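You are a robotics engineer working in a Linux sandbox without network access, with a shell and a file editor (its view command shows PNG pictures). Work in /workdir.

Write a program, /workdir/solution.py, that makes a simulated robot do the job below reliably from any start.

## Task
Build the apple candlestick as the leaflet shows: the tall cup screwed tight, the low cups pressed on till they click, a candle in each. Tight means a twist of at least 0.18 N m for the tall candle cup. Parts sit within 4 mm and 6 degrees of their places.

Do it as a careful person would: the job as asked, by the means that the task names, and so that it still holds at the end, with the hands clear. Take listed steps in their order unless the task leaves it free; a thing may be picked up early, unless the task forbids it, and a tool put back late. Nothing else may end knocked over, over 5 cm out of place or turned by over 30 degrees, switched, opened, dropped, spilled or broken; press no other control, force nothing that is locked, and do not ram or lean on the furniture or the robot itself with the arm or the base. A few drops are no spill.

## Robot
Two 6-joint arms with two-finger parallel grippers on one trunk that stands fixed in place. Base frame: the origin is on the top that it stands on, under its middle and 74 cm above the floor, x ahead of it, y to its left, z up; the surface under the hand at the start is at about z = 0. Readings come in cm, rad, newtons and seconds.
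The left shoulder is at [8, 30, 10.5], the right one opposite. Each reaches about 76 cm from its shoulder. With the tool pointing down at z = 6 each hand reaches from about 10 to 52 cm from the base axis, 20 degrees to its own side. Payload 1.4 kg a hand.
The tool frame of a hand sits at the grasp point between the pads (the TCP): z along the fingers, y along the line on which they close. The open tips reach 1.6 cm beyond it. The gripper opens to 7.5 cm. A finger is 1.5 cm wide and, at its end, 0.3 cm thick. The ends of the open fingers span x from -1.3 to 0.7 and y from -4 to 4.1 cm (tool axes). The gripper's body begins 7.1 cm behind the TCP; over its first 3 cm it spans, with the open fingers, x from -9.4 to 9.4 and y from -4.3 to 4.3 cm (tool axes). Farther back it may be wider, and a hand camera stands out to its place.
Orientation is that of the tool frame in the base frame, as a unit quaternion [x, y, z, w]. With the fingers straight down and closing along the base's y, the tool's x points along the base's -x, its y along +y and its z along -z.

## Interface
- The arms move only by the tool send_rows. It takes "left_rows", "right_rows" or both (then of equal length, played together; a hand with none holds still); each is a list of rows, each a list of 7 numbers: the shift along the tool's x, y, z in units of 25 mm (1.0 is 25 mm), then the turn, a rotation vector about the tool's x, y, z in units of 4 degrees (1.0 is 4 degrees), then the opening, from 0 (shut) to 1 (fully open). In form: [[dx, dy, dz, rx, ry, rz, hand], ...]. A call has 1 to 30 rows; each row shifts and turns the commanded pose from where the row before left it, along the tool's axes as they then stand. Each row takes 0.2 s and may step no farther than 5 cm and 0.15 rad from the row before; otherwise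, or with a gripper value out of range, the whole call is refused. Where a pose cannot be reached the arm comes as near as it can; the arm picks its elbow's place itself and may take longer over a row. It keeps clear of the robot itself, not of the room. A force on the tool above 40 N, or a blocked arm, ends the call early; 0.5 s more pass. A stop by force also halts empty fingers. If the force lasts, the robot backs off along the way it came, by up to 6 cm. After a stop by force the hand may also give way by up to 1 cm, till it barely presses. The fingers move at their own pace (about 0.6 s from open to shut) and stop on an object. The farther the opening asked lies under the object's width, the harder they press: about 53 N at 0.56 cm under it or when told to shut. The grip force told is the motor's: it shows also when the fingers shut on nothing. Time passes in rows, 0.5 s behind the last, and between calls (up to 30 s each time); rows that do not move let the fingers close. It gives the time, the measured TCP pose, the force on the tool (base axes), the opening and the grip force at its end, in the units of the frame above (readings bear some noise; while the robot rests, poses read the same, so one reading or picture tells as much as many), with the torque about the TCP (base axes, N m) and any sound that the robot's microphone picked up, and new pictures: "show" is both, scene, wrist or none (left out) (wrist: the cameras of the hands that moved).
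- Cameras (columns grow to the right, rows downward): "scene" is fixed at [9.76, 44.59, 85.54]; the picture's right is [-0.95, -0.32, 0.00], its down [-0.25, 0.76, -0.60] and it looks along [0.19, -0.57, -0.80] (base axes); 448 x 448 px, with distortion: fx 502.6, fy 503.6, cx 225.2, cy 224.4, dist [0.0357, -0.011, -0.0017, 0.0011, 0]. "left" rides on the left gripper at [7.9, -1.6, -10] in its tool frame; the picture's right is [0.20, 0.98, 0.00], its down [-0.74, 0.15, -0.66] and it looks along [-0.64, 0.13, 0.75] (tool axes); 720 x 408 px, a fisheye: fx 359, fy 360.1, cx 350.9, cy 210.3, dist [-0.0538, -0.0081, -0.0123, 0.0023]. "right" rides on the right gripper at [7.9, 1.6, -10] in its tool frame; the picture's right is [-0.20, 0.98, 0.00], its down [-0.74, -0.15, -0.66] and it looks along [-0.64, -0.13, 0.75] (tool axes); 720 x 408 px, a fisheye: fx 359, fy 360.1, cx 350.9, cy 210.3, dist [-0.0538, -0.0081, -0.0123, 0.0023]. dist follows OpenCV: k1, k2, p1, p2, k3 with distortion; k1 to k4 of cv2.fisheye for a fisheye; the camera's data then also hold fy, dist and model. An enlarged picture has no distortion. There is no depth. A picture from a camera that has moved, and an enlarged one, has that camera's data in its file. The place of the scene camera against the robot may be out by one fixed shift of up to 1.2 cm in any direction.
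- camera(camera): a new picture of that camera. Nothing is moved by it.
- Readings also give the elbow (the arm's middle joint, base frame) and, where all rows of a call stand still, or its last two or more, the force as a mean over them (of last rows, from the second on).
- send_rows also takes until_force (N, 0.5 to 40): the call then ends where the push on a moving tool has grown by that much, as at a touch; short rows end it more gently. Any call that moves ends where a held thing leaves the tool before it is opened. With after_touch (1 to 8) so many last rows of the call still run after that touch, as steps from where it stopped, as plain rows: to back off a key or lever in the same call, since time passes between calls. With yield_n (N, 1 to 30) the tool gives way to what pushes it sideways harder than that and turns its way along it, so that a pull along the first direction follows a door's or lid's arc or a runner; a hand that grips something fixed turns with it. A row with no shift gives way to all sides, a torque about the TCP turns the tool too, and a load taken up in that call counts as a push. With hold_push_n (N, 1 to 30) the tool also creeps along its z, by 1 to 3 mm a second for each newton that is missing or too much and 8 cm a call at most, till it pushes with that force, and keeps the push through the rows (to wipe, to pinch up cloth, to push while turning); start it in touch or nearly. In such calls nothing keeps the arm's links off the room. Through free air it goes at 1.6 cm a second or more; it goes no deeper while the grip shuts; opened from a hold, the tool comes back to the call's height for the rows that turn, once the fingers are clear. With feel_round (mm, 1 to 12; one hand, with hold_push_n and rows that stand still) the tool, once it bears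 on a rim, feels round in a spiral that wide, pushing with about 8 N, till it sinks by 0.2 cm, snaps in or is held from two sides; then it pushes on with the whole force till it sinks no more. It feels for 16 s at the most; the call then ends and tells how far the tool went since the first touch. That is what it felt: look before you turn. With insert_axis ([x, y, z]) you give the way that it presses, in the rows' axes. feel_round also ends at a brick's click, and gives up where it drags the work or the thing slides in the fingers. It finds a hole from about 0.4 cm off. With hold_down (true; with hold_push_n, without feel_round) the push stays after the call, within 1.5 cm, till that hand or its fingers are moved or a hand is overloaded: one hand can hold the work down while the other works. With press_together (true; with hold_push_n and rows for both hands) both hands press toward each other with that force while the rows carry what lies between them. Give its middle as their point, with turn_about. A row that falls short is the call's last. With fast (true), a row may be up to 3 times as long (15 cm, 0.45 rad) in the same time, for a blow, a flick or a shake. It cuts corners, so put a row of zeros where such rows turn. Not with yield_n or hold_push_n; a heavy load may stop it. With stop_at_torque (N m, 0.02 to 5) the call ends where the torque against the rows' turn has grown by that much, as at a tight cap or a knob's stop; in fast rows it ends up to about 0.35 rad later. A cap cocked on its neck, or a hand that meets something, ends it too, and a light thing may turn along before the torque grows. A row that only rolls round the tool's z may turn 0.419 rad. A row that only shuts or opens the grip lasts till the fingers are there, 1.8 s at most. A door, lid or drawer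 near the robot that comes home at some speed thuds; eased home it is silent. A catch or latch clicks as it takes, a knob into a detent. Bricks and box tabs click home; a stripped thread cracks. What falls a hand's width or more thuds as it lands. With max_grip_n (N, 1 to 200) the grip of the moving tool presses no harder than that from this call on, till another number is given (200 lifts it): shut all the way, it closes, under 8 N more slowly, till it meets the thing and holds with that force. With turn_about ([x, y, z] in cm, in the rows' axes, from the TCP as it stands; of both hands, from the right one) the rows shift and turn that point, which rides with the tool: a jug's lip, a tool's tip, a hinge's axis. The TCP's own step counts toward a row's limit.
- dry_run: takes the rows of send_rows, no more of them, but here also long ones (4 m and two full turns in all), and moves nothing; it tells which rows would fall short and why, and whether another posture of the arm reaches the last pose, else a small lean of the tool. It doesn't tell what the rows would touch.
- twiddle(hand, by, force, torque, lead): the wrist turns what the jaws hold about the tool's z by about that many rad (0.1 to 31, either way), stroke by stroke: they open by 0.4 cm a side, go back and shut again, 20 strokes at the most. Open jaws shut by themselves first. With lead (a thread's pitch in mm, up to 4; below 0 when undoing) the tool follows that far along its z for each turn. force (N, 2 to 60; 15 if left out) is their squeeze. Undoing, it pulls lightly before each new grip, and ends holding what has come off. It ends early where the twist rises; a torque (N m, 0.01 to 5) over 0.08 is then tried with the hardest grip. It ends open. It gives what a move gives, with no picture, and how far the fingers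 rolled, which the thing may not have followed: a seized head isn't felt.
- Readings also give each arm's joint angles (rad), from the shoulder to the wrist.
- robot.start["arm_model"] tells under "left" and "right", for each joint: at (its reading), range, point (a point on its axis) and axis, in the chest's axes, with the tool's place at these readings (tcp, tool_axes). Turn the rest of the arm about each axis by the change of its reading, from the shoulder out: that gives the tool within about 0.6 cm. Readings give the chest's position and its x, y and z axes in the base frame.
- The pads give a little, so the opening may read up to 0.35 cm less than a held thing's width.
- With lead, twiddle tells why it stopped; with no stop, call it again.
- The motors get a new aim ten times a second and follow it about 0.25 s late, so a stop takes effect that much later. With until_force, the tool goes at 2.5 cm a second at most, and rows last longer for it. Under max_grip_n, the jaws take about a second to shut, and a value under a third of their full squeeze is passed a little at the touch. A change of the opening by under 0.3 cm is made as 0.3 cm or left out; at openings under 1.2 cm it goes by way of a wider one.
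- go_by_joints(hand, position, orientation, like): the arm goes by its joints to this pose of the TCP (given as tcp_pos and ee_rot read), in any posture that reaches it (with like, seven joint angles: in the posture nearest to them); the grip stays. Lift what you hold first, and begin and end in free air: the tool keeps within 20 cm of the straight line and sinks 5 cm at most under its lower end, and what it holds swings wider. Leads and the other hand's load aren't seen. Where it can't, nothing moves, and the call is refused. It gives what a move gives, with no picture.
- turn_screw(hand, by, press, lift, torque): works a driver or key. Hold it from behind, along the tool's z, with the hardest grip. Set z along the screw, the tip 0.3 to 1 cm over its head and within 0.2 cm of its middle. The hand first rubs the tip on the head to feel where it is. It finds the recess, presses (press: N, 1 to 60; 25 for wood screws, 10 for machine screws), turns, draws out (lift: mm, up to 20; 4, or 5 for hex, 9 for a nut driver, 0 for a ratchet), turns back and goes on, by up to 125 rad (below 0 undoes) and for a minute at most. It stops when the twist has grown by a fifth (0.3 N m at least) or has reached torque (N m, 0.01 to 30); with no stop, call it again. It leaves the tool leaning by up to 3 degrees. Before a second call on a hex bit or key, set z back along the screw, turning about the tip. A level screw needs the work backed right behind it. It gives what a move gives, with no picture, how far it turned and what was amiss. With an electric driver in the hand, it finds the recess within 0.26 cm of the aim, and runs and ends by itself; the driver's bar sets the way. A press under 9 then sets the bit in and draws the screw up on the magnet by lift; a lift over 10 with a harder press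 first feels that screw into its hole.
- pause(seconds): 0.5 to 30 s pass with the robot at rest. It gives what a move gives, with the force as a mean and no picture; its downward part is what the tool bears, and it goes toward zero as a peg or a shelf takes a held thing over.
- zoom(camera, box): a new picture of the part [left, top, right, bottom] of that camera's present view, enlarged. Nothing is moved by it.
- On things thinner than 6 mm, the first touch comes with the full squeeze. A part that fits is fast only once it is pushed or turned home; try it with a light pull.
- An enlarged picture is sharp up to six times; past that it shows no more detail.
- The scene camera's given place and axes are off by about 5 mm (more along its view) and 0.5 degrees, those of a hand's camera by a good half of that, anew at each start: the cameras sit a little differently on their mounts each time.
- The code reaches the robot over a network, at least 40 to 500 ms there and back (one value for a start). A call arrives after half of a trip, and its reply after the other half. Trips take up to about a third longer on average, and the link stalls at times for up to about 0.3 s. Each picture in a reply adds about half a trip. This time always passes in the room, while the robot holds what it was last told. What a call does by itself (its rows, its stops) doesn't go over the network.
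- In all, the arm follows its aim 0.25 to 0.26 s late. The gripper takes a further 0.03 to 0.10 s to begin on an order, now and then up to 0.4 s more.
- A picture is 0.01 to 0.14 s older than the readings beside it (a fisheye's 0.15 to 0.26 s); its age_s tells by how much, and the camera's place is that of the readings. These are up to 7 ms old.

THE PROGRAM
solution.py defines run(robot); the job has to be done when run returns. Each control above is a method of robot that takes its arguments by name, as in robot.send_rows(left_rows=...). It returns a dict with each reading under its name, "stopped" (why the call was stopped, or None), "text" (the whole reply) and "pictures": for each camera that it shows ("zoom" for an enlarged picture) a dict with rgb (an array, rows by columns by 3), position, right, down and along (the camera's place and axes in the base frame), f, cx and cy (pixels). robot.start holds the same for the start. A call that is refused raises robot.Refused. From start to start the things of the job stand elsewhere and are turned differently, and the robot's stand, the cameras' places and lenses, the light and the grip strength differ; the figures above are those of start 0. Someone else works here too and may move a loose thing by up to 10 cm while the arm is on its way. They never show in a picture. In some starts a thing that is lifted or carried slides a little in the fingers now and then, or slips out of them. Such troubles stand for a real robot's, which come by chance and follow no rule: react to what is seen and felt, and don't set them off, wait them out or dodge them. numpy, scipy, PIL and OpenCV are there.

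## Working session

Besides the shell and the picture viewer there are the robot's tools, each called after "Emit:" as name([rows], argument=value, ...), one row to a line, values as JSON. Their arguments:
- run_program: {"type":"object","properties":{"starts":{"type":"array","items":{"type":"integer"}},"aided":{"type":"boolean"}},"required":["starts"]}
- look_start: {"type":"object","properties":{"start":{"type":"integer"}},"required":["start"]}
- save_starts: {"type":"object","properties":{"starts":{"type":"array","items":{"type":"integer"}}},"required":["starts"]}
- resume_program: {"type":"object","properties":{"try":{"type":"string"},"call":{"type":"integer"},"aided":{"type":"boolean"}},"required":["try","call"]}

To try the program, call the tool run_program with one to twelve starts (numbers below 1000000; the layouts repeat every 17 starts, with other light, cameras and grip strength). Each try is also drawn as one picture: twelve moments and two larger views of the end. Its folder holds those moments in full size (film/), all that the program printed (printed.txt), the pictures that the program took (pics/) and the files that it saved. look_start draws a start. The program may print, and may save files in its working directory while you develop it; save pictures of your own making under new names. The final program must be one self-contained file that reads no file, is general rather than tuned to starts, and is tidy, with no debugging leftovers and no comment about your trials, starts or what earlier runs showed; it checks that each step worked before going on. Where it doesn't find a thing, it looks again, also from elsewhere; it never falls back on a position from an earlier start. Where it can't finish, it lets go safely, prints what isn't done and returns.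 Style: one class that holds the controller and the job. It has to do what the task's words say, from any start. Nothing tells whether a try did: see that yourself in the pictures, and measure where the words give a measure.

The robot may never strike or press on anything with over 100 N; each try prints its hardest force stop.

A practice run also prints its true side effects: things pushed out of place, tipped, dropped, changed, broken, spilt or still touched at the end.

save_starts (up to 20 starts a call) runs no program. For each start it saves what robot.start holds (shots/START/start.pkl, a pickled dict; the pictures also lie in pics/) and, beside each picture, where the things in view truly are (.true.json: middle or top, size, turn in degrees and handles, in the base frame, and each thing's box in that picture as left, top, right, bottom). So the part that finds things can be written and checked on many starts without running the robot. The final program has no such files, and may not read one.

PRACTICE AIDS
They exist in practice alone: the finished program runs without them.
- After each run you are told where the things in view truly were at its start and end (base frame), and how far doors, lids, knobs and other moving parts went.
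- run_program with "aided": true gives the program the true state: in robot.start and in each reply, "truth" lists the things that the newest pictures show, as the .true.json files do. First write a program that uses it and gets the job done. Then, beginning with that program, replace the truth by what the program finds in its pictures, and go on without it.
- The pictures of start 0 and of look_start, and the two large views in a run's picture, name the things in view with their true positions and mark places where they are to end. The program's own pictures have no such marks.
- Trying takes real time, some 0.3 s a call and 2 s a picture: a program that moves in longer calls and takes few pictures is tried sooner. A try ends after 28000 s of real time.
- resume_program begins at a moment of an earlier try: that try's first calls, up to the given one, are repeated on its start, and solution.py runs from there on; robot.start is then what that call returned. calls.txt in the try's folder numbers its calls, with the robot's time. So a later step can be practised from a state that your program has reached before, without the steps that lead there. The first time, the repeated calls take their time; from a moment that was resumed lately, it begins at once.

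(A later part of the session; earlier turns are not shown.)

```bash
cd /workdir && cat runs/013_start1/log.txt; echo ------; cat runs/013_start8/log.txt
```

```text
[58 180s 195r] calib 837 0.90 [122 140  74 213 347 224 210 238 211 148 245 128 131 151 159 198 264 288 166 183 248 149 318 252] doubt [[0.1  0.15 0.28 0.24 0.07 0.29]
 [0.1  0.14 0.24 0.23 0.07 0.29]] [[0.06 0.04 0.07]
 [0.07 0.04 0.06]] play [0.83 0.64 0.46 0.46 0.49 0.63] ([-0.06  0.19  0.13  1.78 -1.6  -2.35  0.07  0.13 -0.14  0.12  0.09] [-0.02 -0.13 -0.16]) ([ 0.58 -0.19  0.14  0.74  0.76  0.44  0.09  0.2  -0.38  0.11  0.08] [ 0.06  0.07 -0.88])
[58 180s 196r] search ((board [35.29 -2.91 -0.45] 0.64) (board [35.16 13.17 -0.54] 0.42) (board [ 35.37 -10.37  -0.51] 0.42))
[58 180s 199r] search ((foot [37.42 -2.82  8.69] 0.63) (foot [37.43 -2.78  8.7 ] 0.53) (foot [37.41 -2.83  8.68] 0.64))
[58 180s 200r] search ((candle [ 43.95 -24.96   5.77] 0.53) (candle [ 43.93 -19.51   5.79] 0.56) (candle [ 37.95 -16.84   5.93] 0.65) (candle [ 38.02 -27.88   5.9 ] 0.61) (candle [ 37.92 -22.34   5.97] 0.58) (candle [ 23.24 -11.29   0.88] 0.10) (candle [23.14 -1.35  0.9 ] 0.14))
[58 180s 203r] search ((red bead [26.98 24.6   3.08] 0.44) (red bead [26.86 24.59  3.42] 0.49) (red bead [26.93 23.9   2.63] 0.07))
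[58 180s 222r] search ((low cup [ 32.34 -14.36   2.68] 0.55) (low cup [ 32.4  -21.37   2.72] 0.54) (low cup [ 26.19 -17.12   2.8 ] 0.57) (yellow bead [22.39 10.99  3.52] 0.62) (yellow bead [22.39 10.98  3.53] 0.62) (low cup [25.22 -8.22  2.8 ] 0.59) (tall cup [ 24.05 -30.87   2.63] 0.49) (yellow bead [22.38 10.99  3.52] 0.61))
[58 180s 223r] search ((long bar [43.65 17.27  1.96] 0.57) (long bar [30.59 16.95  2.54] 0.00) (long bar [22.01  1.09  2.18] 0.00))
[58 180s 224r] search ((short bar [36.65 17.21  2.07] 0.51) (short bar [30.48 10.29  2.36] 0.00))
[58 180s 224r] SAVED red bead
[62 224s 263r] inspect red bead [0.66 0.56] [ 0.15 -0.07 -0.18] tilt 0.57
[62 224s 264r] plan red bead left hops 1 cost 2.26 lean -36.00 to [37.32 -2.83  3.13]
[65 234s 274r] track (red bead [0.48] [144] [-0.29 -0.04  0.1 ] [-0.85 -0.34  0.16])
[66 240s 279r]   settle [0.05 0.03 0.01]
[67 240s 281r] track (red bead [0.51] [142] [-0.09 -0.09 -0.  ] [-0.64  1.42  0.05])
[68 245s 285r]   settle [-0.04  0.02 -0.05]
[69 246s 288r] gripped 5.23 5.40
[71 249s 296r] track (red bead [0.54] [126] [-0.13  0.09 -0.04] [ 3.68 -2.98  0.45])
[71 249s 296r] hold 1.58
[81 288s 363r] track (red bead [0.38 0.24 0.33] [125  91 108] [0.03 0.01 0.08] [ 0.25 -0.15  0.78]) (foot [0.88 0.72 0.72] [ 24 179 180] [-0.28 -0.02 -0.12] [ 0.21  0.03 -0.67])
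[82 292s 368r]   settle [ 0.09  0.09 -0.39]
[83 294s 371r]   settle [ 0.07  0.09 -0.34]
[84 295s 374r]   settle [ 0.1   0.06 -0.28]
[85 297s 377r]   settle [ 0.16  0.13 -0.24]
[86 299s 380r]   settle [-0.06  0.03 -0.51]
[87 300s 383r]   settle [ 0.02  0.2  -0.34]
[89 300s 387r] track (red bead [0.37 0.38] [123 108] [-0.01  0.01 -0.02] [ 0.44 -0.38 -0.09]) (foot [0.85 0.76] [ 26 156] [0.08 0.09 0.02] [ 0.07 -0.03 -0.13])
[89 300s 387r] lined up [-0.08  0.13 -0.08] [1.1  0.25 0.22]
[90 304s 391r]   settle [ 0.05  0.17 -0.02]
[91 306s 394r]   settle [ 0.12  0.13 -0.2 ]
[92 307s 397r]   settle [ 0.02  0.13 -0.2 ]
[93 309s 400r]   settle [0.12 0.03 0.02]
[94 311s 403r]   settle [ 0.18  0.06 -0.28]
[95 313s 406r]   settle [-0.05  0.07 -0.39]
[97 313s 411r] track (red bead [0.41 0.32] [124 108] [-0.01  0.02  0.01] [0.53 0.31 0.1 ]) (foot [0.93 0.77] [ 26 155] [-0.01 -0.01  0.05] [ 0.05  0.01 -0.11])
[97 313s 411r] lined up [-0.08  0.11 -0.13] [0.88 0.93 0.32]
[98 316s 414r]   settle [ 0.04  0.17 -0.41]
[99 318s 417r]   settle [ 0.07  0.16 -0.38]
[100 320s 420r]   settle [ 0.09  0.06 -0.58]
[101 322s 424r]   settle [ 0.06  0.12 -0.22]
[102 323s 427r]   settle [ 0.06  0.08 -0.22]
[103 325s 430r]   settle [ 0.12  0.09 -0.19]
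[105 325s 434r] track (red bead [0.42 0.32] [124 109] [-0.    0.01  0.01] [ 0.27  0.02 -0.1 ]) (foot [0.87 0.76] [ 25 161] [ 0.05  0.04 -0.01] [ 0.05 -0.02 -0.09])
[105 325s 434r] lined up [0.06 0.09 0.12] [0.72 0.38 0.3 ]
[106 331s 444r] down [-0.06  0.14 -2.21] [ 2.  -1.  -0.4]
[108 331s 449r] track (red bead [0.32 0.43] [123 115] [ 0.06 -0.03  0.07] [-0.74 -0.95 -0.6 ]) (foot [0.9  0.77] [ 29 102] [0.05 0.06 0.04] [ 0.   -0.05  0.19])
[108 331s 449r] seen [ 0.03  0.04 -2.18] [ 2.  -1.  -0.4]
[110 342s 474r] seated [0.05 0.05 0.07] [-0.1 -0.7 -0.8]
[115 364s 498r] SAVED long bar
[115 364s 498r] plan long bar left hops 1 cost 1.41 lean 45.00 to [37.28 -2.66  7.62]
[119 375s 510r] track (long bar [0.65] [112] [-0.01 -0.19 -0.04] [0.02 0.1  0.01])
[120 379s 513r]   settle [0.09 0.04 0.05]
[121 379s 515r] track (long bar [0.43] [143] [ 0.   -0.06 -0.04] [-0.39  0.22 -0.33])
[122 382s 518r]   settle [0.07 0.17 0.05]
[123 384s 520r]   settle [ 0.01  0.1  -0.06]
[124 386s 525r] gripped 2.73 2.80
[126 389s 534r] track (long bar [0.51] [112] [ 0.11  0.19 -0.17] [0.43 1.12 0.21])
[126 389s 534r] hold 0.67
[135 420s 588r] track (long bar [0.45 0.43 0.61] [102 108  66] [0.03 0.09 0.01] [ 0.2  -0.74  0.19]) (foot [0.   0.77 0.74] [  0  76 166] [ 0.1  -0.22 -0.03] [-0.39 -0.08  1.57])
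[136 424s 596r]   settle [ 0.02 -0.08 -0.33]
[137 427s 602r]   settle [ 0.12  0.06 -0.34]
[138 428s 607r]   settle [ 0.1   0.04 -0.35]
[139 430s 612r]   settle [ 0.01 -0.06 -0.35]
[140 432s 615r]   settle [ 0.13  0.07 -0.36]
[141 434s 618r]   settle [ 0.01 -0.05 -0.33]
[143 434s 622r] track (long bar [0.48 0.59] [102  75] [-0.02 -0.01  0.  ] [-0.04 -0.   -0.23]) (foot [0.   0.74] [  0 138] [0.01 0.01 0.03] [0.   0.01 0.4 ])
[143 434s 622r] lined up [-0.07  0.03 -0.06] [ 0.17 -0.3  -0.6 ]
[144 440s 632r] down [ 0.06 -0.07 -1.26] [0.7 0.6 1.8]
[146 440s 638r] track (long bar [0.54 0.59] [103  77] [ 0.   -0.    0.02] [-0.08 -0.07  0.02]) (foot [0.   0.88] [ 0 91] [ 0.  0. -0.] [-0.11  0.    0.38])
[146 440s 638r] seen [ 0.04 -0.07 -1.24] [0.7 0.6 1.8]
[146 440s 638r] Traceback (most recent call last):
  File "solution.py", line 1526, in guarded
    try:f()
        ~^^
  File "solution.py", line 1539, in job
    c,h=b.hold_at(m.arm,m.place);b.note('hold',c);b.line_up(m.arm,m.place,h)
                                                  ~~~~~~~~~^^^^^^^^^^^^^^^^^
  File "solution.py", line 1400, in line_up
    raise Setback("stuck")
<run_path>.Setback: stuck

------
[58 164s 179r] calib 889 0.90 [142  86  65 208 323 222 177 212 166 172 288 109  94 179 152 166 269 355 156 107 219 157 379 251] doubt [[0.11 0.16 0.29 0.25 0.07 0.29]
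 [0.11 0.16 0.26 0.24 0.07 0.29]] [[0.07 0.04 0.08]
 [0.06 0.04 0.07]] play [0.85 0.6  0.58 0.81 0.48 0.63] ([ 0.57  0.12 -0.22  1.2  -1.95 -2.14  0.08  0.25 -0.05  0.02  0.03] [-0.1 -0.3 -0.5]) ([ 1.09  0.26 -0.53 -1.94 -0.34 -6.84  0.07  0.01  0.25 -0.1  -0.16] [ 0.01 -0.04 -0.37])
[58 164s 180r] search ((board [36.11 -2.61 -0.37] 0.71) (board [ 36.61 -22.37  -0.4 ] 0.34) (board [36.15 -2.6  -0.39] 0.71))
[58 164s 182r] search ((foot [38.3  -2.61  8.66] 0.64) (foot [38.31 -2.6   8.65] 0.64) (foot [38.32 -2.61  8.65] 0.64))
[58 164s 183r] search ((candle [ 39.08 -16.69   5.91] 0.68) (candle [ 39.37 -27.77   5.88] 0.65) (candle [ 45.26 -24.76   5.77] 0.52) (candle [ 39.19 -22.23   5.91] 0.59) (candle [ 45.18 -19.29   5.76] 0.55) (candle [ 28.63 -34.24   0.12] 0.31) (candle [ 26.13 -34.29   0.15] 0.11))
[58 164s 187r] search ((red bead [24.72 19.76  3.05] 0.51) (red bead [24.6  19.78  3.42] 0.50) (red bead [24.68 19.7   3.39] 0.46))
[58 164s 208r] search ((low cup [ 33.46 -14.29   2.61] 0.64) (low cup [ 21.5  -23.32   1.57] 0.63) (low cup [ 33.62 -21.34   2.58] 0.61) (yellow bead [28.3  12.23  3.27] 0.68) (yellow bead [28.31 12.24  3.27] 0.69) (yellow bead [28.31 12.24  3.27] 0.69) (tall cup [25.24 -5.57  2.6 ] 0.61) (low cup [27.17  4.98  2.7 ] 0.67))
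[58 164s 209r] search ((long bar [44.27 17.67  1.99] 0.62) (long bar [36.09 11.43  2.32] 0.00) (long bar [ 22.46 -14.13   1.92] 0.07))
[58 164s 210r] search ((short bar [37.28 17.54  2.02] 0.57) (short bar [34.29 18.25  2.37] 0.00) (short bar [31.72  8.56  2.59] 0.10))
[58 164s 210r] SAVED red bead
[65 216s 256r] inspect red bead [0.64 0.52] [-0.02  0.01  0.41] tilt 1.40
[65 216s 257r] plan red bead left hops 1 cost 2.27 lean -36.00 to [38.23 -2.61  3.11]
[69 227s 268r] track (red bead [0.52] [135] [-0.24  0.08 -0.05] [ 0.47  0.22 -0.05])
[70 232s 272r]   settle [-0.09  0.03 -0.16]
[71 232s 273r] track (red bead [0.58] [143] [-0.08 -0.12  0.07] [-0.66  1.19 -0.06])
[72 237s 277r]   settle [-0.15 -0.07 -0.15]
[73 238s 278r]   settle [-0.15 -0.   -0.14]
[74 240s 281r] gripped 5.15 5.40
[76 243s 286r] track (red bead [0.55] [123] [-0.06  0.16  0.04] [-0.39 -4.64 -0.68])
[76 243s 286r] hold 1.62
[85 276s 344r] track (red bead [0.47 0.2  0.22] [122  64  23] [-0.02 -0.03 -0.04] [-0.41  0.53  0.71]) (foot [0.96 0.73 0.75] [ 27 160 174] [-0.13 -0.01 -0.24] [0.38 0.15 0.3 ])
[86 279s 348r]   settle [-0.13 -0.08 -0.6 ]
[87 281s 351r]   settle [-0.11 -0.1  -0.59]
[88 282s 353r]   settle [-0.12 -0.06 -0.57]
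[89 284s 356r]   settle [-0.   -0.35 -0.06]
[90 285s 359r]   settle [-0.12  0.02 -0.65]
[91 287s 362r]   settle [-0.11 -0.12 -0.31]
[93 287s 365r] track (red bead [0.46 0.2 ] [122  22] [-0.    0.02  0.02] [0.39 0.03 0.07]) (foot [0.91 0.78] [ 27 152] [ 0.01 -0.02  0.02] [-0.   -0.01 -0.11])
[93 287s 365r] lined up [-0.    0.13 -0.01] [ 0.12 -0.53  0.2 ]
[94 290s 368r]   settle [ 0.08  0.12 -0.64]
[95 291s 371r]   settle [-0.05 -0.15 -0.37]
[96 293s 374r]   settle [ 0.02 -0.1  -0.59]
[97 295s 377r]   settle [ 0.07  0.09 -0.46]
[98 296s 379r]   settle [-0.04 -0.18 -0.28]
[99 298s 382r]   settle [ 0.02  0.1  -0.28]
[101 298s 385r] track (red bead [0.52 0.14] [122  22] [0.01 0.01 0.01] [ 0.55 -0.39  0.07]) (foot [0.94 0.78] [ 27 152] [0.07 0.08 0.08] [ 0.05  0.02 -0.05])
[101 298s 385r] lined up [ 0.06 -0.01 -0.06] [-0.42 -0.61  0.41]
[102 302s 394r] down [ 0.04 -0.05 -2.28] [ 0.7 -1.3  0.1]
[104 302s 397r] track (red bead [0.49 0.24] [123  14] [0.01 0.01 0.02] [-0.1  -0.17  0.31]) (foot [0.93 0.8 ] [29 99] [ 0.01  0.03 -0.01] [-0.04 -0.07  0.05])
[104 302s 397r] seen [-0.   -0.05 -2.26] [ 0.7 -1.3  0.1]
[106 313s 418r] seated [-0.01  0.01 -0.14] [0.1 0.6 1. ]
[111 335s 440r] SAVED long bar
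[111 335s 441r] plan long bar left hops 1 cost 1.42 lean 45.00 to [38.24 -2.51  7.47]
[115 345s 452r] track (long bar [0.57] [138] [-0.02 -0.33 -0.25] [-0.41 -0.28 -0.31])
[116 349s 455r]   settle [-0.17 -0.12 -0.45]
[117 349s 456r] track (long bar [0.32] [146] [-0.07  0.18  0.07] [-0.1   0.64 -0.38])
[117 349s 456r] Traceback (most recent call last):
  File "solution.py", line 1526, in guarded
    try:f()
        ~^^
  File "solution.py", line 1538, in job
    m=b.plan_move(p,b.free_seats(kind));b.pick(m.arm,p,m.hold)
                                        ~~~~~~^^^^^^^^^^^^^^^^
  File "solution.py", line 1334, in pick
    raise Setback(f"the {part.kind} isn't where it was")
<run_path>.Setback: the long bar isn't where it was
```

```bash
cd /workdir && cat src/00_geometry.py src/05_solids.py src/10_kinematics.py src/15_robot_shape.py src/20_parts.py
```

```text
"""Builds the apple candlestick with two arms.

The arms first calibrate themselves from their own pictures. Every part is then found by fitting
its outline in the hand cameras, taken with a planned grasp, lined up by sight and checked in place.
Lengths are in cm, angles in rad, forces in N and torques in N m; poses are 4 x 4 matrices.
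"""
from functools import lru_cache
from itertools import combinations, product
from types import SimpleNamespace as Record

import cv2
import numpy as np
from numpy.linalg import inv, norm
from scipy import ndimage
from scipy.linalg import block_diag
from scipy.sparse.csgraph import dijkstra
from scipy.spatial import ConvexHull
from scipy.spatial.transform import Rotation

DEG = np.pi / 180
X, Y, Z = np.eye(3)


# ---------------------------------------------------------------- geometry

def unit(v):
    return v / np.maximum(norm(v, axis=-1, keepdims=True), 1e-12)


def skew(v):
    return np.cross(np.eye(3), np.asarray(v, float)[..., None, :])


def spin(axis, angle):
    """Rotation matrices about a unit axis."""
    k, angle = skew(axis), np.asarray(angle, float)[..., None, None]
    return np.eye(3) + np.sin(angle) * k + (1 - np.cos(angle)) * (k @ k)


def rot(vector):
    return spin(unit(vector), norm(vector, axis=-1))


def rotvec(matrix):
    matrix = matrix[..., :3, :3]
    return Rotation.from_matrix(matrix.reshape(-1, 3, 3)).as_rotvec().reshape(matrix.shape[:-1])


def angle_between(a, b):
    return np.arccos(np.clip((unit(a) * unit(b)).sum(-1), -1, 1))


def turn_onto(a, b):
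    """The least rotation that takes direction a to direction b."""
    axis = np.cross(a, b)
    if norm(axis) < 1e-9:
        axis = np.cross(a, X if abs(a[0]) < 0.9 else Y)
    return spin(unit(axis), angle_between(a, b))


def pose(turn=np.eye(3), at=(0, 0, 0)):
    turn, at = np.asarray(turn, float), np.asarray(at, float)
    out = np.zeros(np.broadcast_shapes(turn.shape[:-2], at.shape[:-1]) + (4, 4))
    out[..., :3, :3], out[..., :3, 3], out[..., 3, 3] = turn, at, 1
    return out


def shifted(frame, by):
    return pose(at=by) @ frame


def apply(frame, points):
    """Points (n x 3) of a frame, or of each of many frames, in the frame's parent."""
    return np.asarray(points) @ np.swapaxes(frame[..., :3, :3], -1, -2) + frame[..., None, :3, 3]


def heading(v):
    return np.arctan2(v[..., 1], v[..., 0])


def wrap(angle, period=2 * np.pi):
    return (angle + period / 2) % period - period / 2


def convex(points):
    """A convex solid, kept as its corners, its faces' planes and a sphere round it."""
    points = np.asarray(points, float)
    planes = ConvexHull(points).equations
    planes = planes[np.unique(planes.round(3), axis=0, return_index=True)[1]]
    centre = (points.min(0) + points.max(0)) / 2
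    return Record(points=points, planes=planes, centre=centre, radius=norm(points - centre, axis=1).max())


def box(low, high):
    return convex(list(product(*zip(low, high))))


def ring(radius, height, count):
    angle = (np.arange(count) + 0.5) * 2 * np.pi / count
    return np.c_[radius * np.cos(angle), radius * np.sin(angle), np.full(count, height)]


def turned(profile, count=16):
    """A convex solid of revolution from (radius, height) pairs."""
    return convex(np.vstack([ring(radius, height, count) for radius, height in profile]))


def moved(solids, frame):
    back = inv(frame)
    return [Record(points=apply(frame, solid.points), planes=solid.planes @ back, radius=solid.radius,
                   centre=frame[:3, :3] @ solid.centre + frame[:3, 3]) for solid in solids]


def distance(points, solids, far=10.0):
    """Roughly how far each point is outside the solids (never too much), up to `far`."""
    flat = points.reshape(-1, 3)
    out = np.full(len(flat), far)
    low, high, square = flat.min(0), flat.max(0), (flat ** 2).sum(1)
    for solid in solids:
        reach = solid.radius + far
        if norm(solid.centre - np.clip(solid.centre, low, high)) < reach:
            near = np.flatnonzero(square - flat @ (2 * solid.centre) < reach ** 2 - solid.centre @ solid.centre)
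            out[near] = np.minimum(out[near], (solid.planes[:, :3] @ flat[near].T + solid.planes[:, 3:]).max(0))
    return out.reshape(points.shape[:-1])


def hidden(eye, points, solids, grow=0.0):
    """Which points the solids, grown by some length, hide from the eye."""
    out = np.zeros(len(points), bool)
    if not solids or not len(points):
        return out
    rays = points - eye
    centres = np.array([solid.centre for solid in solids]) - eye
    along = np.clip(unit(rays) @ centres.T, 0, None)
    near = (centres ** 2).sum(1) - along ** 2 < np.array([solid.radius + 2 * abs(grow) for solid in solids]) ** 2
    for k in np.flatnonzero(near.any(0)):
        planes = solids[k].planes
        speed = rays[near[:, k]] @ planes[:, :3].T + 1e-12
        cut = (grow - planes[:, :3] @ eye - planes[:, 3]) / speed
        enter, leave = np.where(speed < 0, cut, 0).max(1), np.where(speed > 0, cut, 1).min(1)
        out[near[:, k]] |= np.maximum(enter, 0) < np.minimum(leave, 1)
    return out


def projection_slope(points):
    """The derivative of (x / z, y / z) by each point."""
    out = np.zeros((len(points), 2, 3))
    out[:, 0, 0] = out[:, 1, 1] = 1 / points[:, 2]
    out[:, :, 2] = -points[:, :2] / points[:, 2:] ** 2
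    return out


def project(view, points):
    """Pixels and depths of points in a view."""
    local = (points - view.pose[:3, 3]) @ view.pose[:3, :3]
    return local[..., :2] / np.maximum(local[..., 2:], 1e-3) * view.f + view.centre, local[..., 2]


def sample(image, pixels):
    """The image's values at an (n, m, 2) array of pixels; zero outside it."""
    return cv2.remap(image, np.clip(pixels, -9, 9999).astype(np.float32), None, cv2.INTER_LINEAR)


# ---------------------------------------------------------------- the arms' kinematics

SIDE = {"left": 1, "right": -1}
JOINT_AXES = np.array([Z, Y, Y, Y, -Z, X])
JOINT_STEPS = np.array([[6, 0, 10.5], [2, 0, 0], [0, 0, 26.4], [24.5, 0, 6], [7.4, 0, 0], [0, 0, 0]])
TOOL = pose([[0, 0, 1], [0, 1, 0], [-1, 0, 0]], [16.63, 0, -4.4])
JOINT_LOW = np.array([-2.55, -1.536, -1.536, -1.536, -1.536, -2.059])
JOINT_HIGH = np.array([2.55, 2.059, 1.483, 1.536, 1.536, 2.059])
STIFFNESS = np.array([80, 80, 80, 10, 10, 10])
FRICTION_LAG = np.array([0.30, 0.52, 0.48, 0.42, 0.40, 0.42]) * DEG
LINK_MASSES = [(1, 1.3, [0, 0, 13]), (2, 1.0, [12, 0, 5]), (3, 0.85, [6.7, 0, 0]), (5, 0.7, [8, 0, 0])]

# An arm's errors: six joint offsets, the give of its large and of its small joints under load
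# (rad per N m), and the turn and shift of its camera on the mount.
ERROR_MEAN = np.array([0] * 6 + [0.0015, 0.002] + [0] * 6)
ERROR_SPREAD = np.array([0.04, 0.01, 0.02, 0.06, 0.06, 0.06, 0.0005, 0.004] + [0.005] * 3 + [0.35] * 3)
JOINT_PLAY = np.array([0.15, 0.05, 0.05, 0.12, 0.15, 0.12]) * DEG


def link_frames(side, q):
    """Frames of the six links and of the tool, for one or many sets of joint angles."""
    q = np.asarray(q, float)
    steps = pose(spin(JOINT_AXES, q), JOINT_STEPS)
    frames = [pose(at=[0, 30 * side, 0]) @ steps[..., 0, :, :]]
    for k in range(1, 6):
        frames.append(frames[-1] @ steps[..., k, :, :])
    return np.stack(frames + [frames[-1] @ TOOL], axis=-3)


def forward(side, q):
    return link_frames(side, q)[..., 6, :, :]


def inverse(side, tool):
    """Joint angles for one or many tool poses; not a number where the arm is too short."""
    wrist = tool @ inv(TOOL)
    at = wrist[..., :3, 3] - JOINT_STEPS[0] - [0, 30 * side, 0]
    swing = heading(at)
    turn = spin(Z, -swing) @ wrist[..., :3, :3]
    pitch = wrap(np.arctan2(-turn[..., 2, 0], turn[..., 0, 0]) - 2) + 2
    yaw = -np.arcsin(np.clip(turn[..., 1, 0], -1, 1))
    roll = np.arctan2(-turn[..., 1, 2], turn[..., 1, 1])
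    out = norm(at[..., :2], axis=-1) - JOINT_STEPS[1, 0] - JOINT_STEPS[4, 0] * np.cos(pitch)
    up = at[..., 2] + JOINT_STEPS[4, 0] * np.sin(pitch)
    upper, fore, span = JOINT_STEPS[2, 2], norm(JOINT_STEPS[3]), np.hypot(out, up)
    cosine = (upper ** 2 + span ** 2 - fore ** 2) / (2 * upper * span)
    shoulder = np.arctan2(out, up) - np.arccos(np.where(abs(cosine) < 1, cosine, np.nan))
    reach = (np.arctan2(upper * np.cos(shoulder) - up, out - upper * np.sin(shoulder))
             + np.arctan2(JOINT_STEPS[3, 2], JOINT_STEPS[3, 0]))
    return np.stack([swing, shoulder, reach - shoulder, pitch - reach, yaw, roll], axis=-1)


def joint_room(q):
    """How far the joints are from their ends, and the arm from being stretched out or drawn in over its base."""
    room = np.minimum(q - JOINT_LOW, JOINT_HIGH - q).min(-1)
    pitches = np.cumsum(q[..., 1:4], -1)
    wrist_out = JOINT_STEPS[1, 0] + np.cos(pitches) @ JOINT_STEPS[2:5, 0] + np.sin(pitches) @ JOINT_STEPS[2:5, 2]
    return np.nan_to_num(np.minimum.reduce([room, q[..., 2] + 1.0, (wrist_out - 6.5) / 30]), nan=-1)


def jacobian(side, q, point):
    """The motion of a point of the tool (cm) and the tool's turn, for each joint's turn."""
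    frames = link_frames(side, q)[..., :6, :, :]
    axes = (frames[..., :3, :3] @ JOINT_AXES[:, :, None])[..., 0]
    lever = np.asarray(point)[..., None, :] - frames[..., :3, 3]
    return np.swapaxes(np.concatenate([np.cross(axes, lever), axes], -1), -1, -2)


def joint_error(side, q, errors):
    """By how much the joints truly stand off their motors' readings."""
    frames = link_frames(side, q)
    axes = (frames[..., :6, :3, :3] @ JOINT_AXES[:, :, None])[..., 0]
    load = 0
    for link, mass, centre in LINK_MASSES:
        lever = apply(frames[..., link, :, :], [centre]) - frames[..., :6, :3, 3]
        load = load + (np.cross(lever, -0.098 * mass * Z) * axes).sum(-1) * (np.arange(6) <= link)
    return errors[..., :6] + np.repeat(errors[..., 6:8], 3, axis=-1) * load


def camera_mount(nominal, errors):
    return nominal @ pose(rot(errors[..., 8:11]), errors[..., 11:14])


def leaning(towards, lean, roll=0):
    """Tool axes with the fingers tipped from straight down towards a heading, then rolled."""
    return spin(Z, towards) @ spin(-Y, lean) @ np.diag([-1, 1, -1]) @ spin(Z, roll)


CAMERA_MOUNT = {"left": pose(rot(np.array([-0.5995, -0.4885, 1.3038])), [7.9, -1.6, -10]),
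                "right": pose(rot(np.array([-0.5148, -0.6330, 1.6897])), [7.9, 1.6, -10])}
PARK = np.array([-0.4, -0.6, 0.1, 1.3, 0, 0])
SURVEY = np.array([
    [-0.43, -0.29, 0.04, 1.32, -0.10, -0.75], [-0.32, -0.85, 0.45, 1.00, -0.58, -1.74],
    [0.57, -0.34, 0.40, 1.25, 0.87, -1.79], [1.01, 0.04, 0.09, 1.30, 0.83, -1.80],
    [1.19, 0.19, -0.04, 1.23, 1.13, -1.89], [0.93, -0.63, 0.53, 1.37, 1.04, -1.43],
    [1.02, -0.78, 0.41, 1.34, 0.40, -0.97], [1.17, 0.06, -0.30, 1.36, 0.13, -0.07],
    [0.81, -0.06, -0.30, 1.38, 0.32, 1.49], [0.25, 0.14, -0.07, 1.39, -0.79, 1.44],
    [-0.18, -0.61, 0.52, 1.33, -1.04, 1.42], [0.51, -0.74, 0.43, 1.14, 0.16, 1.30]])

# The robot's shape: as solids (link, solid) for what it hides, and as balls for what it might touch.
ARM_SOLIDS = [(0, turned([(5.5, -10.5), (5.5, 4)], 8)), (1, turned([(5, 0), (5, 30)], 8)),
              (2, box([-3, -4, -3], [28, 4, 10])), (3, box([-3, -4, -3], [11, 4, 9])),
              (4, box([-4, -3, -3], [8, 3, 3])), (6, box([-9.9, -4.3, -8.8], [0.7, 4.3, -6.3])),
              (6, box([-9.7, -2.2, -11], [-7, 2.2, -8.8]))]
CAMERA_SOLIDS = [box([-1.3, -1.3, -3.6], [1.3, 1.3, -0.5])]
FINGER_SOLIDS = [
    convex([[x, y, z] for back, thick, z in [(-0.6, 0.3, 1.6), (-3.3, 0.85, -1.2)]
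            for x in (back, 0.65) for y in (0, thick)]),
    convex([[x, y, z] for back, thick, z in [(-3.3, 0.85, -1.2), (-6.3, 2.1, -4.1)]
            for x in (back, 0.65) for y in (0, thick)]),
    convex([[x, y, z] for back, thick, z in [(-6.3, 2.1, -4.1), (-9.4, 2.6, -5.3), (-9.4, 2.6, -7)]
            for x in (back, 0.65) for y in (0, thick)])]
STAND = ([box([-40, -90, -9], [100, 90, 0])] + moved([turned([(6.3, 0), (6.3, 12), (8, 60)])], pose(at=[-1, 0, 0]))
         + [box([2.3, 30 * side - 10.5, 0], [9.7, 30 * side + 10.5, 2]) for side in SIDE.values()])


def balls(start, end, count):
    return np.linspace(start, end, count)


ARM_BALLS = np.vstack([balls([1, 0, 0, 8, 6], [1, 0, 0, 26.4, 6], 4),
                       balls([2, 3, 0, 6, 5.5], [2, 24.5, 0, 6, 5.5], 6),
                       balls([3, 0, 0, 0, 5.5], [3, 7.4, 0, 6, 5.5], 3),
                       balls([4, -1, 0, 0, 4], [4, 5.5, 0, 0, 3.2], 4),
                       balls([6, -0.4, -3.4, -7.5, 1.5], [6, -0.4, 3.4, -7.5, 1.5], 5),
                       balls([6, -8.5, -3, -8.2, 2.3], [6, -8.5, 3, -8.2, 2.3], 3),
                       balls([6, -1, 0, -12.2, 1], [6, 7, 0, -11.7, 2], 5)])
CAMERA_BALLS = balls([0, 0, -1.5, 2.5], [0, 0, -2.7, 2.5], 2)
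FINGER_BALLS = np.vstack([balls([0.4, 0.15, 1.35, 0.25], [0.2, 0.42, -1.2, 0.5], 5),
                          balls([-0.5, 0.15, 1.35, 0.25], [-2.7, 0.42, -1.2, 0.5], 6),
                          balls([0.1, 0.6, -2.1, 0.7], [-0.4, 1.3, -5.8, 1.5], 4),
                          balls([-3.3, 0.6, -2.1, 0.7], [-5.9, 1.2, -5.3, 1.4], 4),
                          balls([-3, 1.3, -5.8, 1.5], [-8.3, 1.3, -6.2, 1.5], 2),
                          balls([-0.7, 0.3, 0, 0.35], [-2.3, 0.9, -3.4, 1.0], 4)])


# ---------------------------------------------------------------- the parts

def ramp(value, zero, one):
    return np.clip((value - zero) / (one - zero), 0, 1)


def likeness(rgb, colour):
    """How much pixels look like a material's colour, from 0 to 1."""
    red, green, blue = np.moveaxis(rgb.astype(np.float32) + 4, -1, 0)
    if colour == "yellow":
        return ramp((green - blue) / red, 0.26, 0.38) * ramp(green / red, 1.12, 1.02)
    if colour == "red":
        return ramp(green / red, 0.58, 0.46) * ramp((green - blue) / red, 0.22, 0.14)
    if colour == "green":
        return ramp(red / green, 0.85, 0.72)
    if colour == "wax":
        return ramp(abs(blue / green - 0.87), 0.14, 0.08) * ramp(abs(green / red - 0.95), 0.11, 0.07) * ramp(red, 55, 80)
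    if colour == "iron":
        return ramp(abs(green / red - 1), 0.16, 0.08) * ramp(red, 150, 120)
    if colour == "brown":
        return ramp(abs(green / red - 0.76), 0.17, 0.11) * ramp((green - blue) / red, 0.28, 0.2)
    return np.ones_like(red)


def edges(profile, colour, spacing, sides=48, stretch=(1, 1), at=(0, 0, 0)):
    """Points along the edges of a surface turned from (radius, height) pairs; with four sides it is square.

    Gives the colour and, for each point, its place, its edge's direction and the normals on either side.
    """
    grid = np.stack([ring(radius / np.cos(np.pi / sides), height, sides) for radius, height in profile])
    grid = grid * [*stretch, 1] + at
    onward = np.roll(grid, -1, 1)
    faces = unit(np.cross(onward[1:] - grid[:-1], grid[1:] - onward[:-1]))
    around = np.stack([grid[1:-1], (onward - grid)[1:-1], faces[:-1], faces[1:]], 2)
    upward = np.stack([grid[:-1], np.diff(grid, axis=0), faces, np.roll(faces, 1, 1)], 2).swapaxes(0, 1)
    found = np.vstack([around.reshape(-1, 4, 3), upward.reshape(-1, 4, 3)])
    found = found[angle_between(found[:, 2], found[:, 3]) > 0.01]
    ends = np.r_[0, np.cumsum(norm(found[:, 1], axis=1))]
    share, index = np.modf(np.interp(np.arange(spacing / 2, ends[-1], spacing), ends, np.arange(len(ends))))
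    found = found[index.astype(int)]
    found[:, 0] += share[:, None] * found[:, 1]
    found[:, 1] = unit(found[:, 1])
    return colour, found


def make_shape(outline, solids, **more):
    corners = np.vstack([solid.points for solid in solids])
    middle = (corners.min(0) + corners.max(0)) / 2
    skin = np.vstack([corners] + [points[:, 0] for _, points in outline])
    skin = skin[np.unique(np.round(skin / 1.2), axis=0, return_index=True)[1]]
    return Record(outline=outline, solids=solids, corners=corners, skin=skin, middle=middle, colour=outline[0][0],
                  radius=norm(corners - middle, axis=1).max(), height=corners[:, 2].max(), **more)


def cup_shape(stem, flange):
    top = flange + 2.3
    profile = [(0.41, 0.2), (0.41, 0.12), (0.53, 0), (stem, 0), (stem, flange), (1.85, flange), (1.85, flange + 0.3),
               (1.35, flange + 0.3), (1.35, top), (1.2, top), (1.04, top - 0.16), (1.04, top - 0.25)]
    return make_shape([edges(profile, "yellow", 0.25)], [turned(profile[k:k + 2]) for k in (3, 5, 7)])


def bead_shape(colour):
    profile = [(1.2, 0), (2.05, 0.6), (2.6, 1.7), (2.7, 2.88), (2.35, 4.02), (1.5, 4.6)]
    return make_shape([edges([(1, 0), *profile, (1, 4.6)], colour, 0.25),
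                       edges([(0.78, 0.3), (0.78, 0.22), (0.98, 0), (1.1, 0)], colour, 0.2),
                       edges([(1, 4.6), (0.77, 4.6), (0.77, 4.5)], colour, 0.15)], [turned(profile)])


def bar_shape(length):
    pegs = np.array([[side * (length / 2 - 1.8), 0, BAR_THICKNESS] for side in (1, -1)])
    peg = [(0.38, 0), (0.38, 0.81), (0.29, 0.9)]
    outline = [edges([(0.1, 0), (1, 0), (1, BAR_THICKNESS), (0.1, BAR_THICKNESS)], "green", 0.6, 4, (length / 2, 1.4)),
               edges([(1, BAR_THICKNESS), (0.54, BAR_THICKNESS), (0.54, 0), (1, 0)], None, 0.2, 4)]
    outline += [edges([(0.5, 0), *peg, (0.1, 0.9)], "yellow", 0.2, at=at) for at in pegs]
    solids = [box([-length / 2, -1.4, 0], [length / 2, 1.4, BAR_THICKNESS])]
    return make_shape(outline, solids + [moved([turned(peg)], pose(at=at))[0] for at in pegs], pegs=pegs)


def foot_shape():
    disc = [(7, 0), (7, 0.7), (2.4, 2.2)]
    post = [(1, 2.2), (0.5, 2.2), (0.5, 14.38), (0.38, 14.5), (0.3, 14.5)]
    thread = [(0.38, 14.5), (0.38, 15.59), (0.31, 15.7)]
    return make_shape([edges([(6, 0), *disc, (2, 2.2)], "iron", 0.8, 96), edges(post, None, 0.25, 4),
                       edges([*thread, (0.1, 15.7)], None, 0.08)],
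                      [turned(disc, 24), box([-0.5, -0.5, 2.2], [0.5, 0.5, 14.4]), turned(thread)])


def candle_shape():
    profile = [(1, 0), (1, 8.85), (0.27, 10)]
    return make_shape([edges([(0.1, 0), *profile, (0.1, 10)], "wax", 0.25)], [turned(profile)])


BOARD_TOP, BAR_THICKNESS = 1.2, 1.6
SHAPES = {
    "board": make_shape([edges([(0.1, 0), (1, 0), (1, BOARD_TOP), (0.1, BOARD_TOP)], "brown", 1.5, 4, (32, 13))],
                        [box([-32, -13, -BOARD_TOP], [32, 13, BOARD_TOP])]),
    "holder": make_shape([edges([(2, 0), (1.7, 0), (1.7, 1.8), (1.07, 1.8), (1.07, 1.7)], None, 0.4)],
                         [turned([(1.7, 0), (1.7, 1.8)])]),
    "foot": foot_shape(), "red bead": bead_shape("red"), "yellow bead": bead_shape("yellow"),
    "long bar": bar_shape(21.2), "short bar": bar_shape(16.0),
    "tall cup": cup_shape(1.2, 2.8), "low cup": cup_shape(0.9, 1.1), "candle": candle_shape()}


def make_part(kind, frame):
    return Record(kind=kind, shape=SHAPES[kind], pose=frame, base=None, done=False)


def make_place(frame, base=None, entry=0.0, dislike=0.0, steep=0.3, beside=()):
    """Where a part is or may go. It meets its base, if it has one, when it is `entry` above that pose."""
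    return Record(pose=frame, base=base, bases=[base, *beside], entry=entry, rise=entry + 1.5 if base else 3.0,
                  dislike=dislike, steep=steep)


def middle_of(part):
    return apply(part.pose, [part.shape.middle])[0]


KIT = ["board", "foot", "red bead", "long bar", "yellow bead", "short bar", "tall cup"] + ["low cup"] * 4 + ["candle"] * 5
SEARCH_ORDER = [["board"], ["foot"], ["candle"], ["red bead"], ["low cup", "tall cup", "yellow bead"],
                ["long bar"], ["short bar"]]
STACK = {"red bead": 2.2, "long bar": 6.8, "yellow bead": 8.4, "short bar": 13.0, "tall cup": 14.6}
SOCKET_DEPTH = 2.0
```

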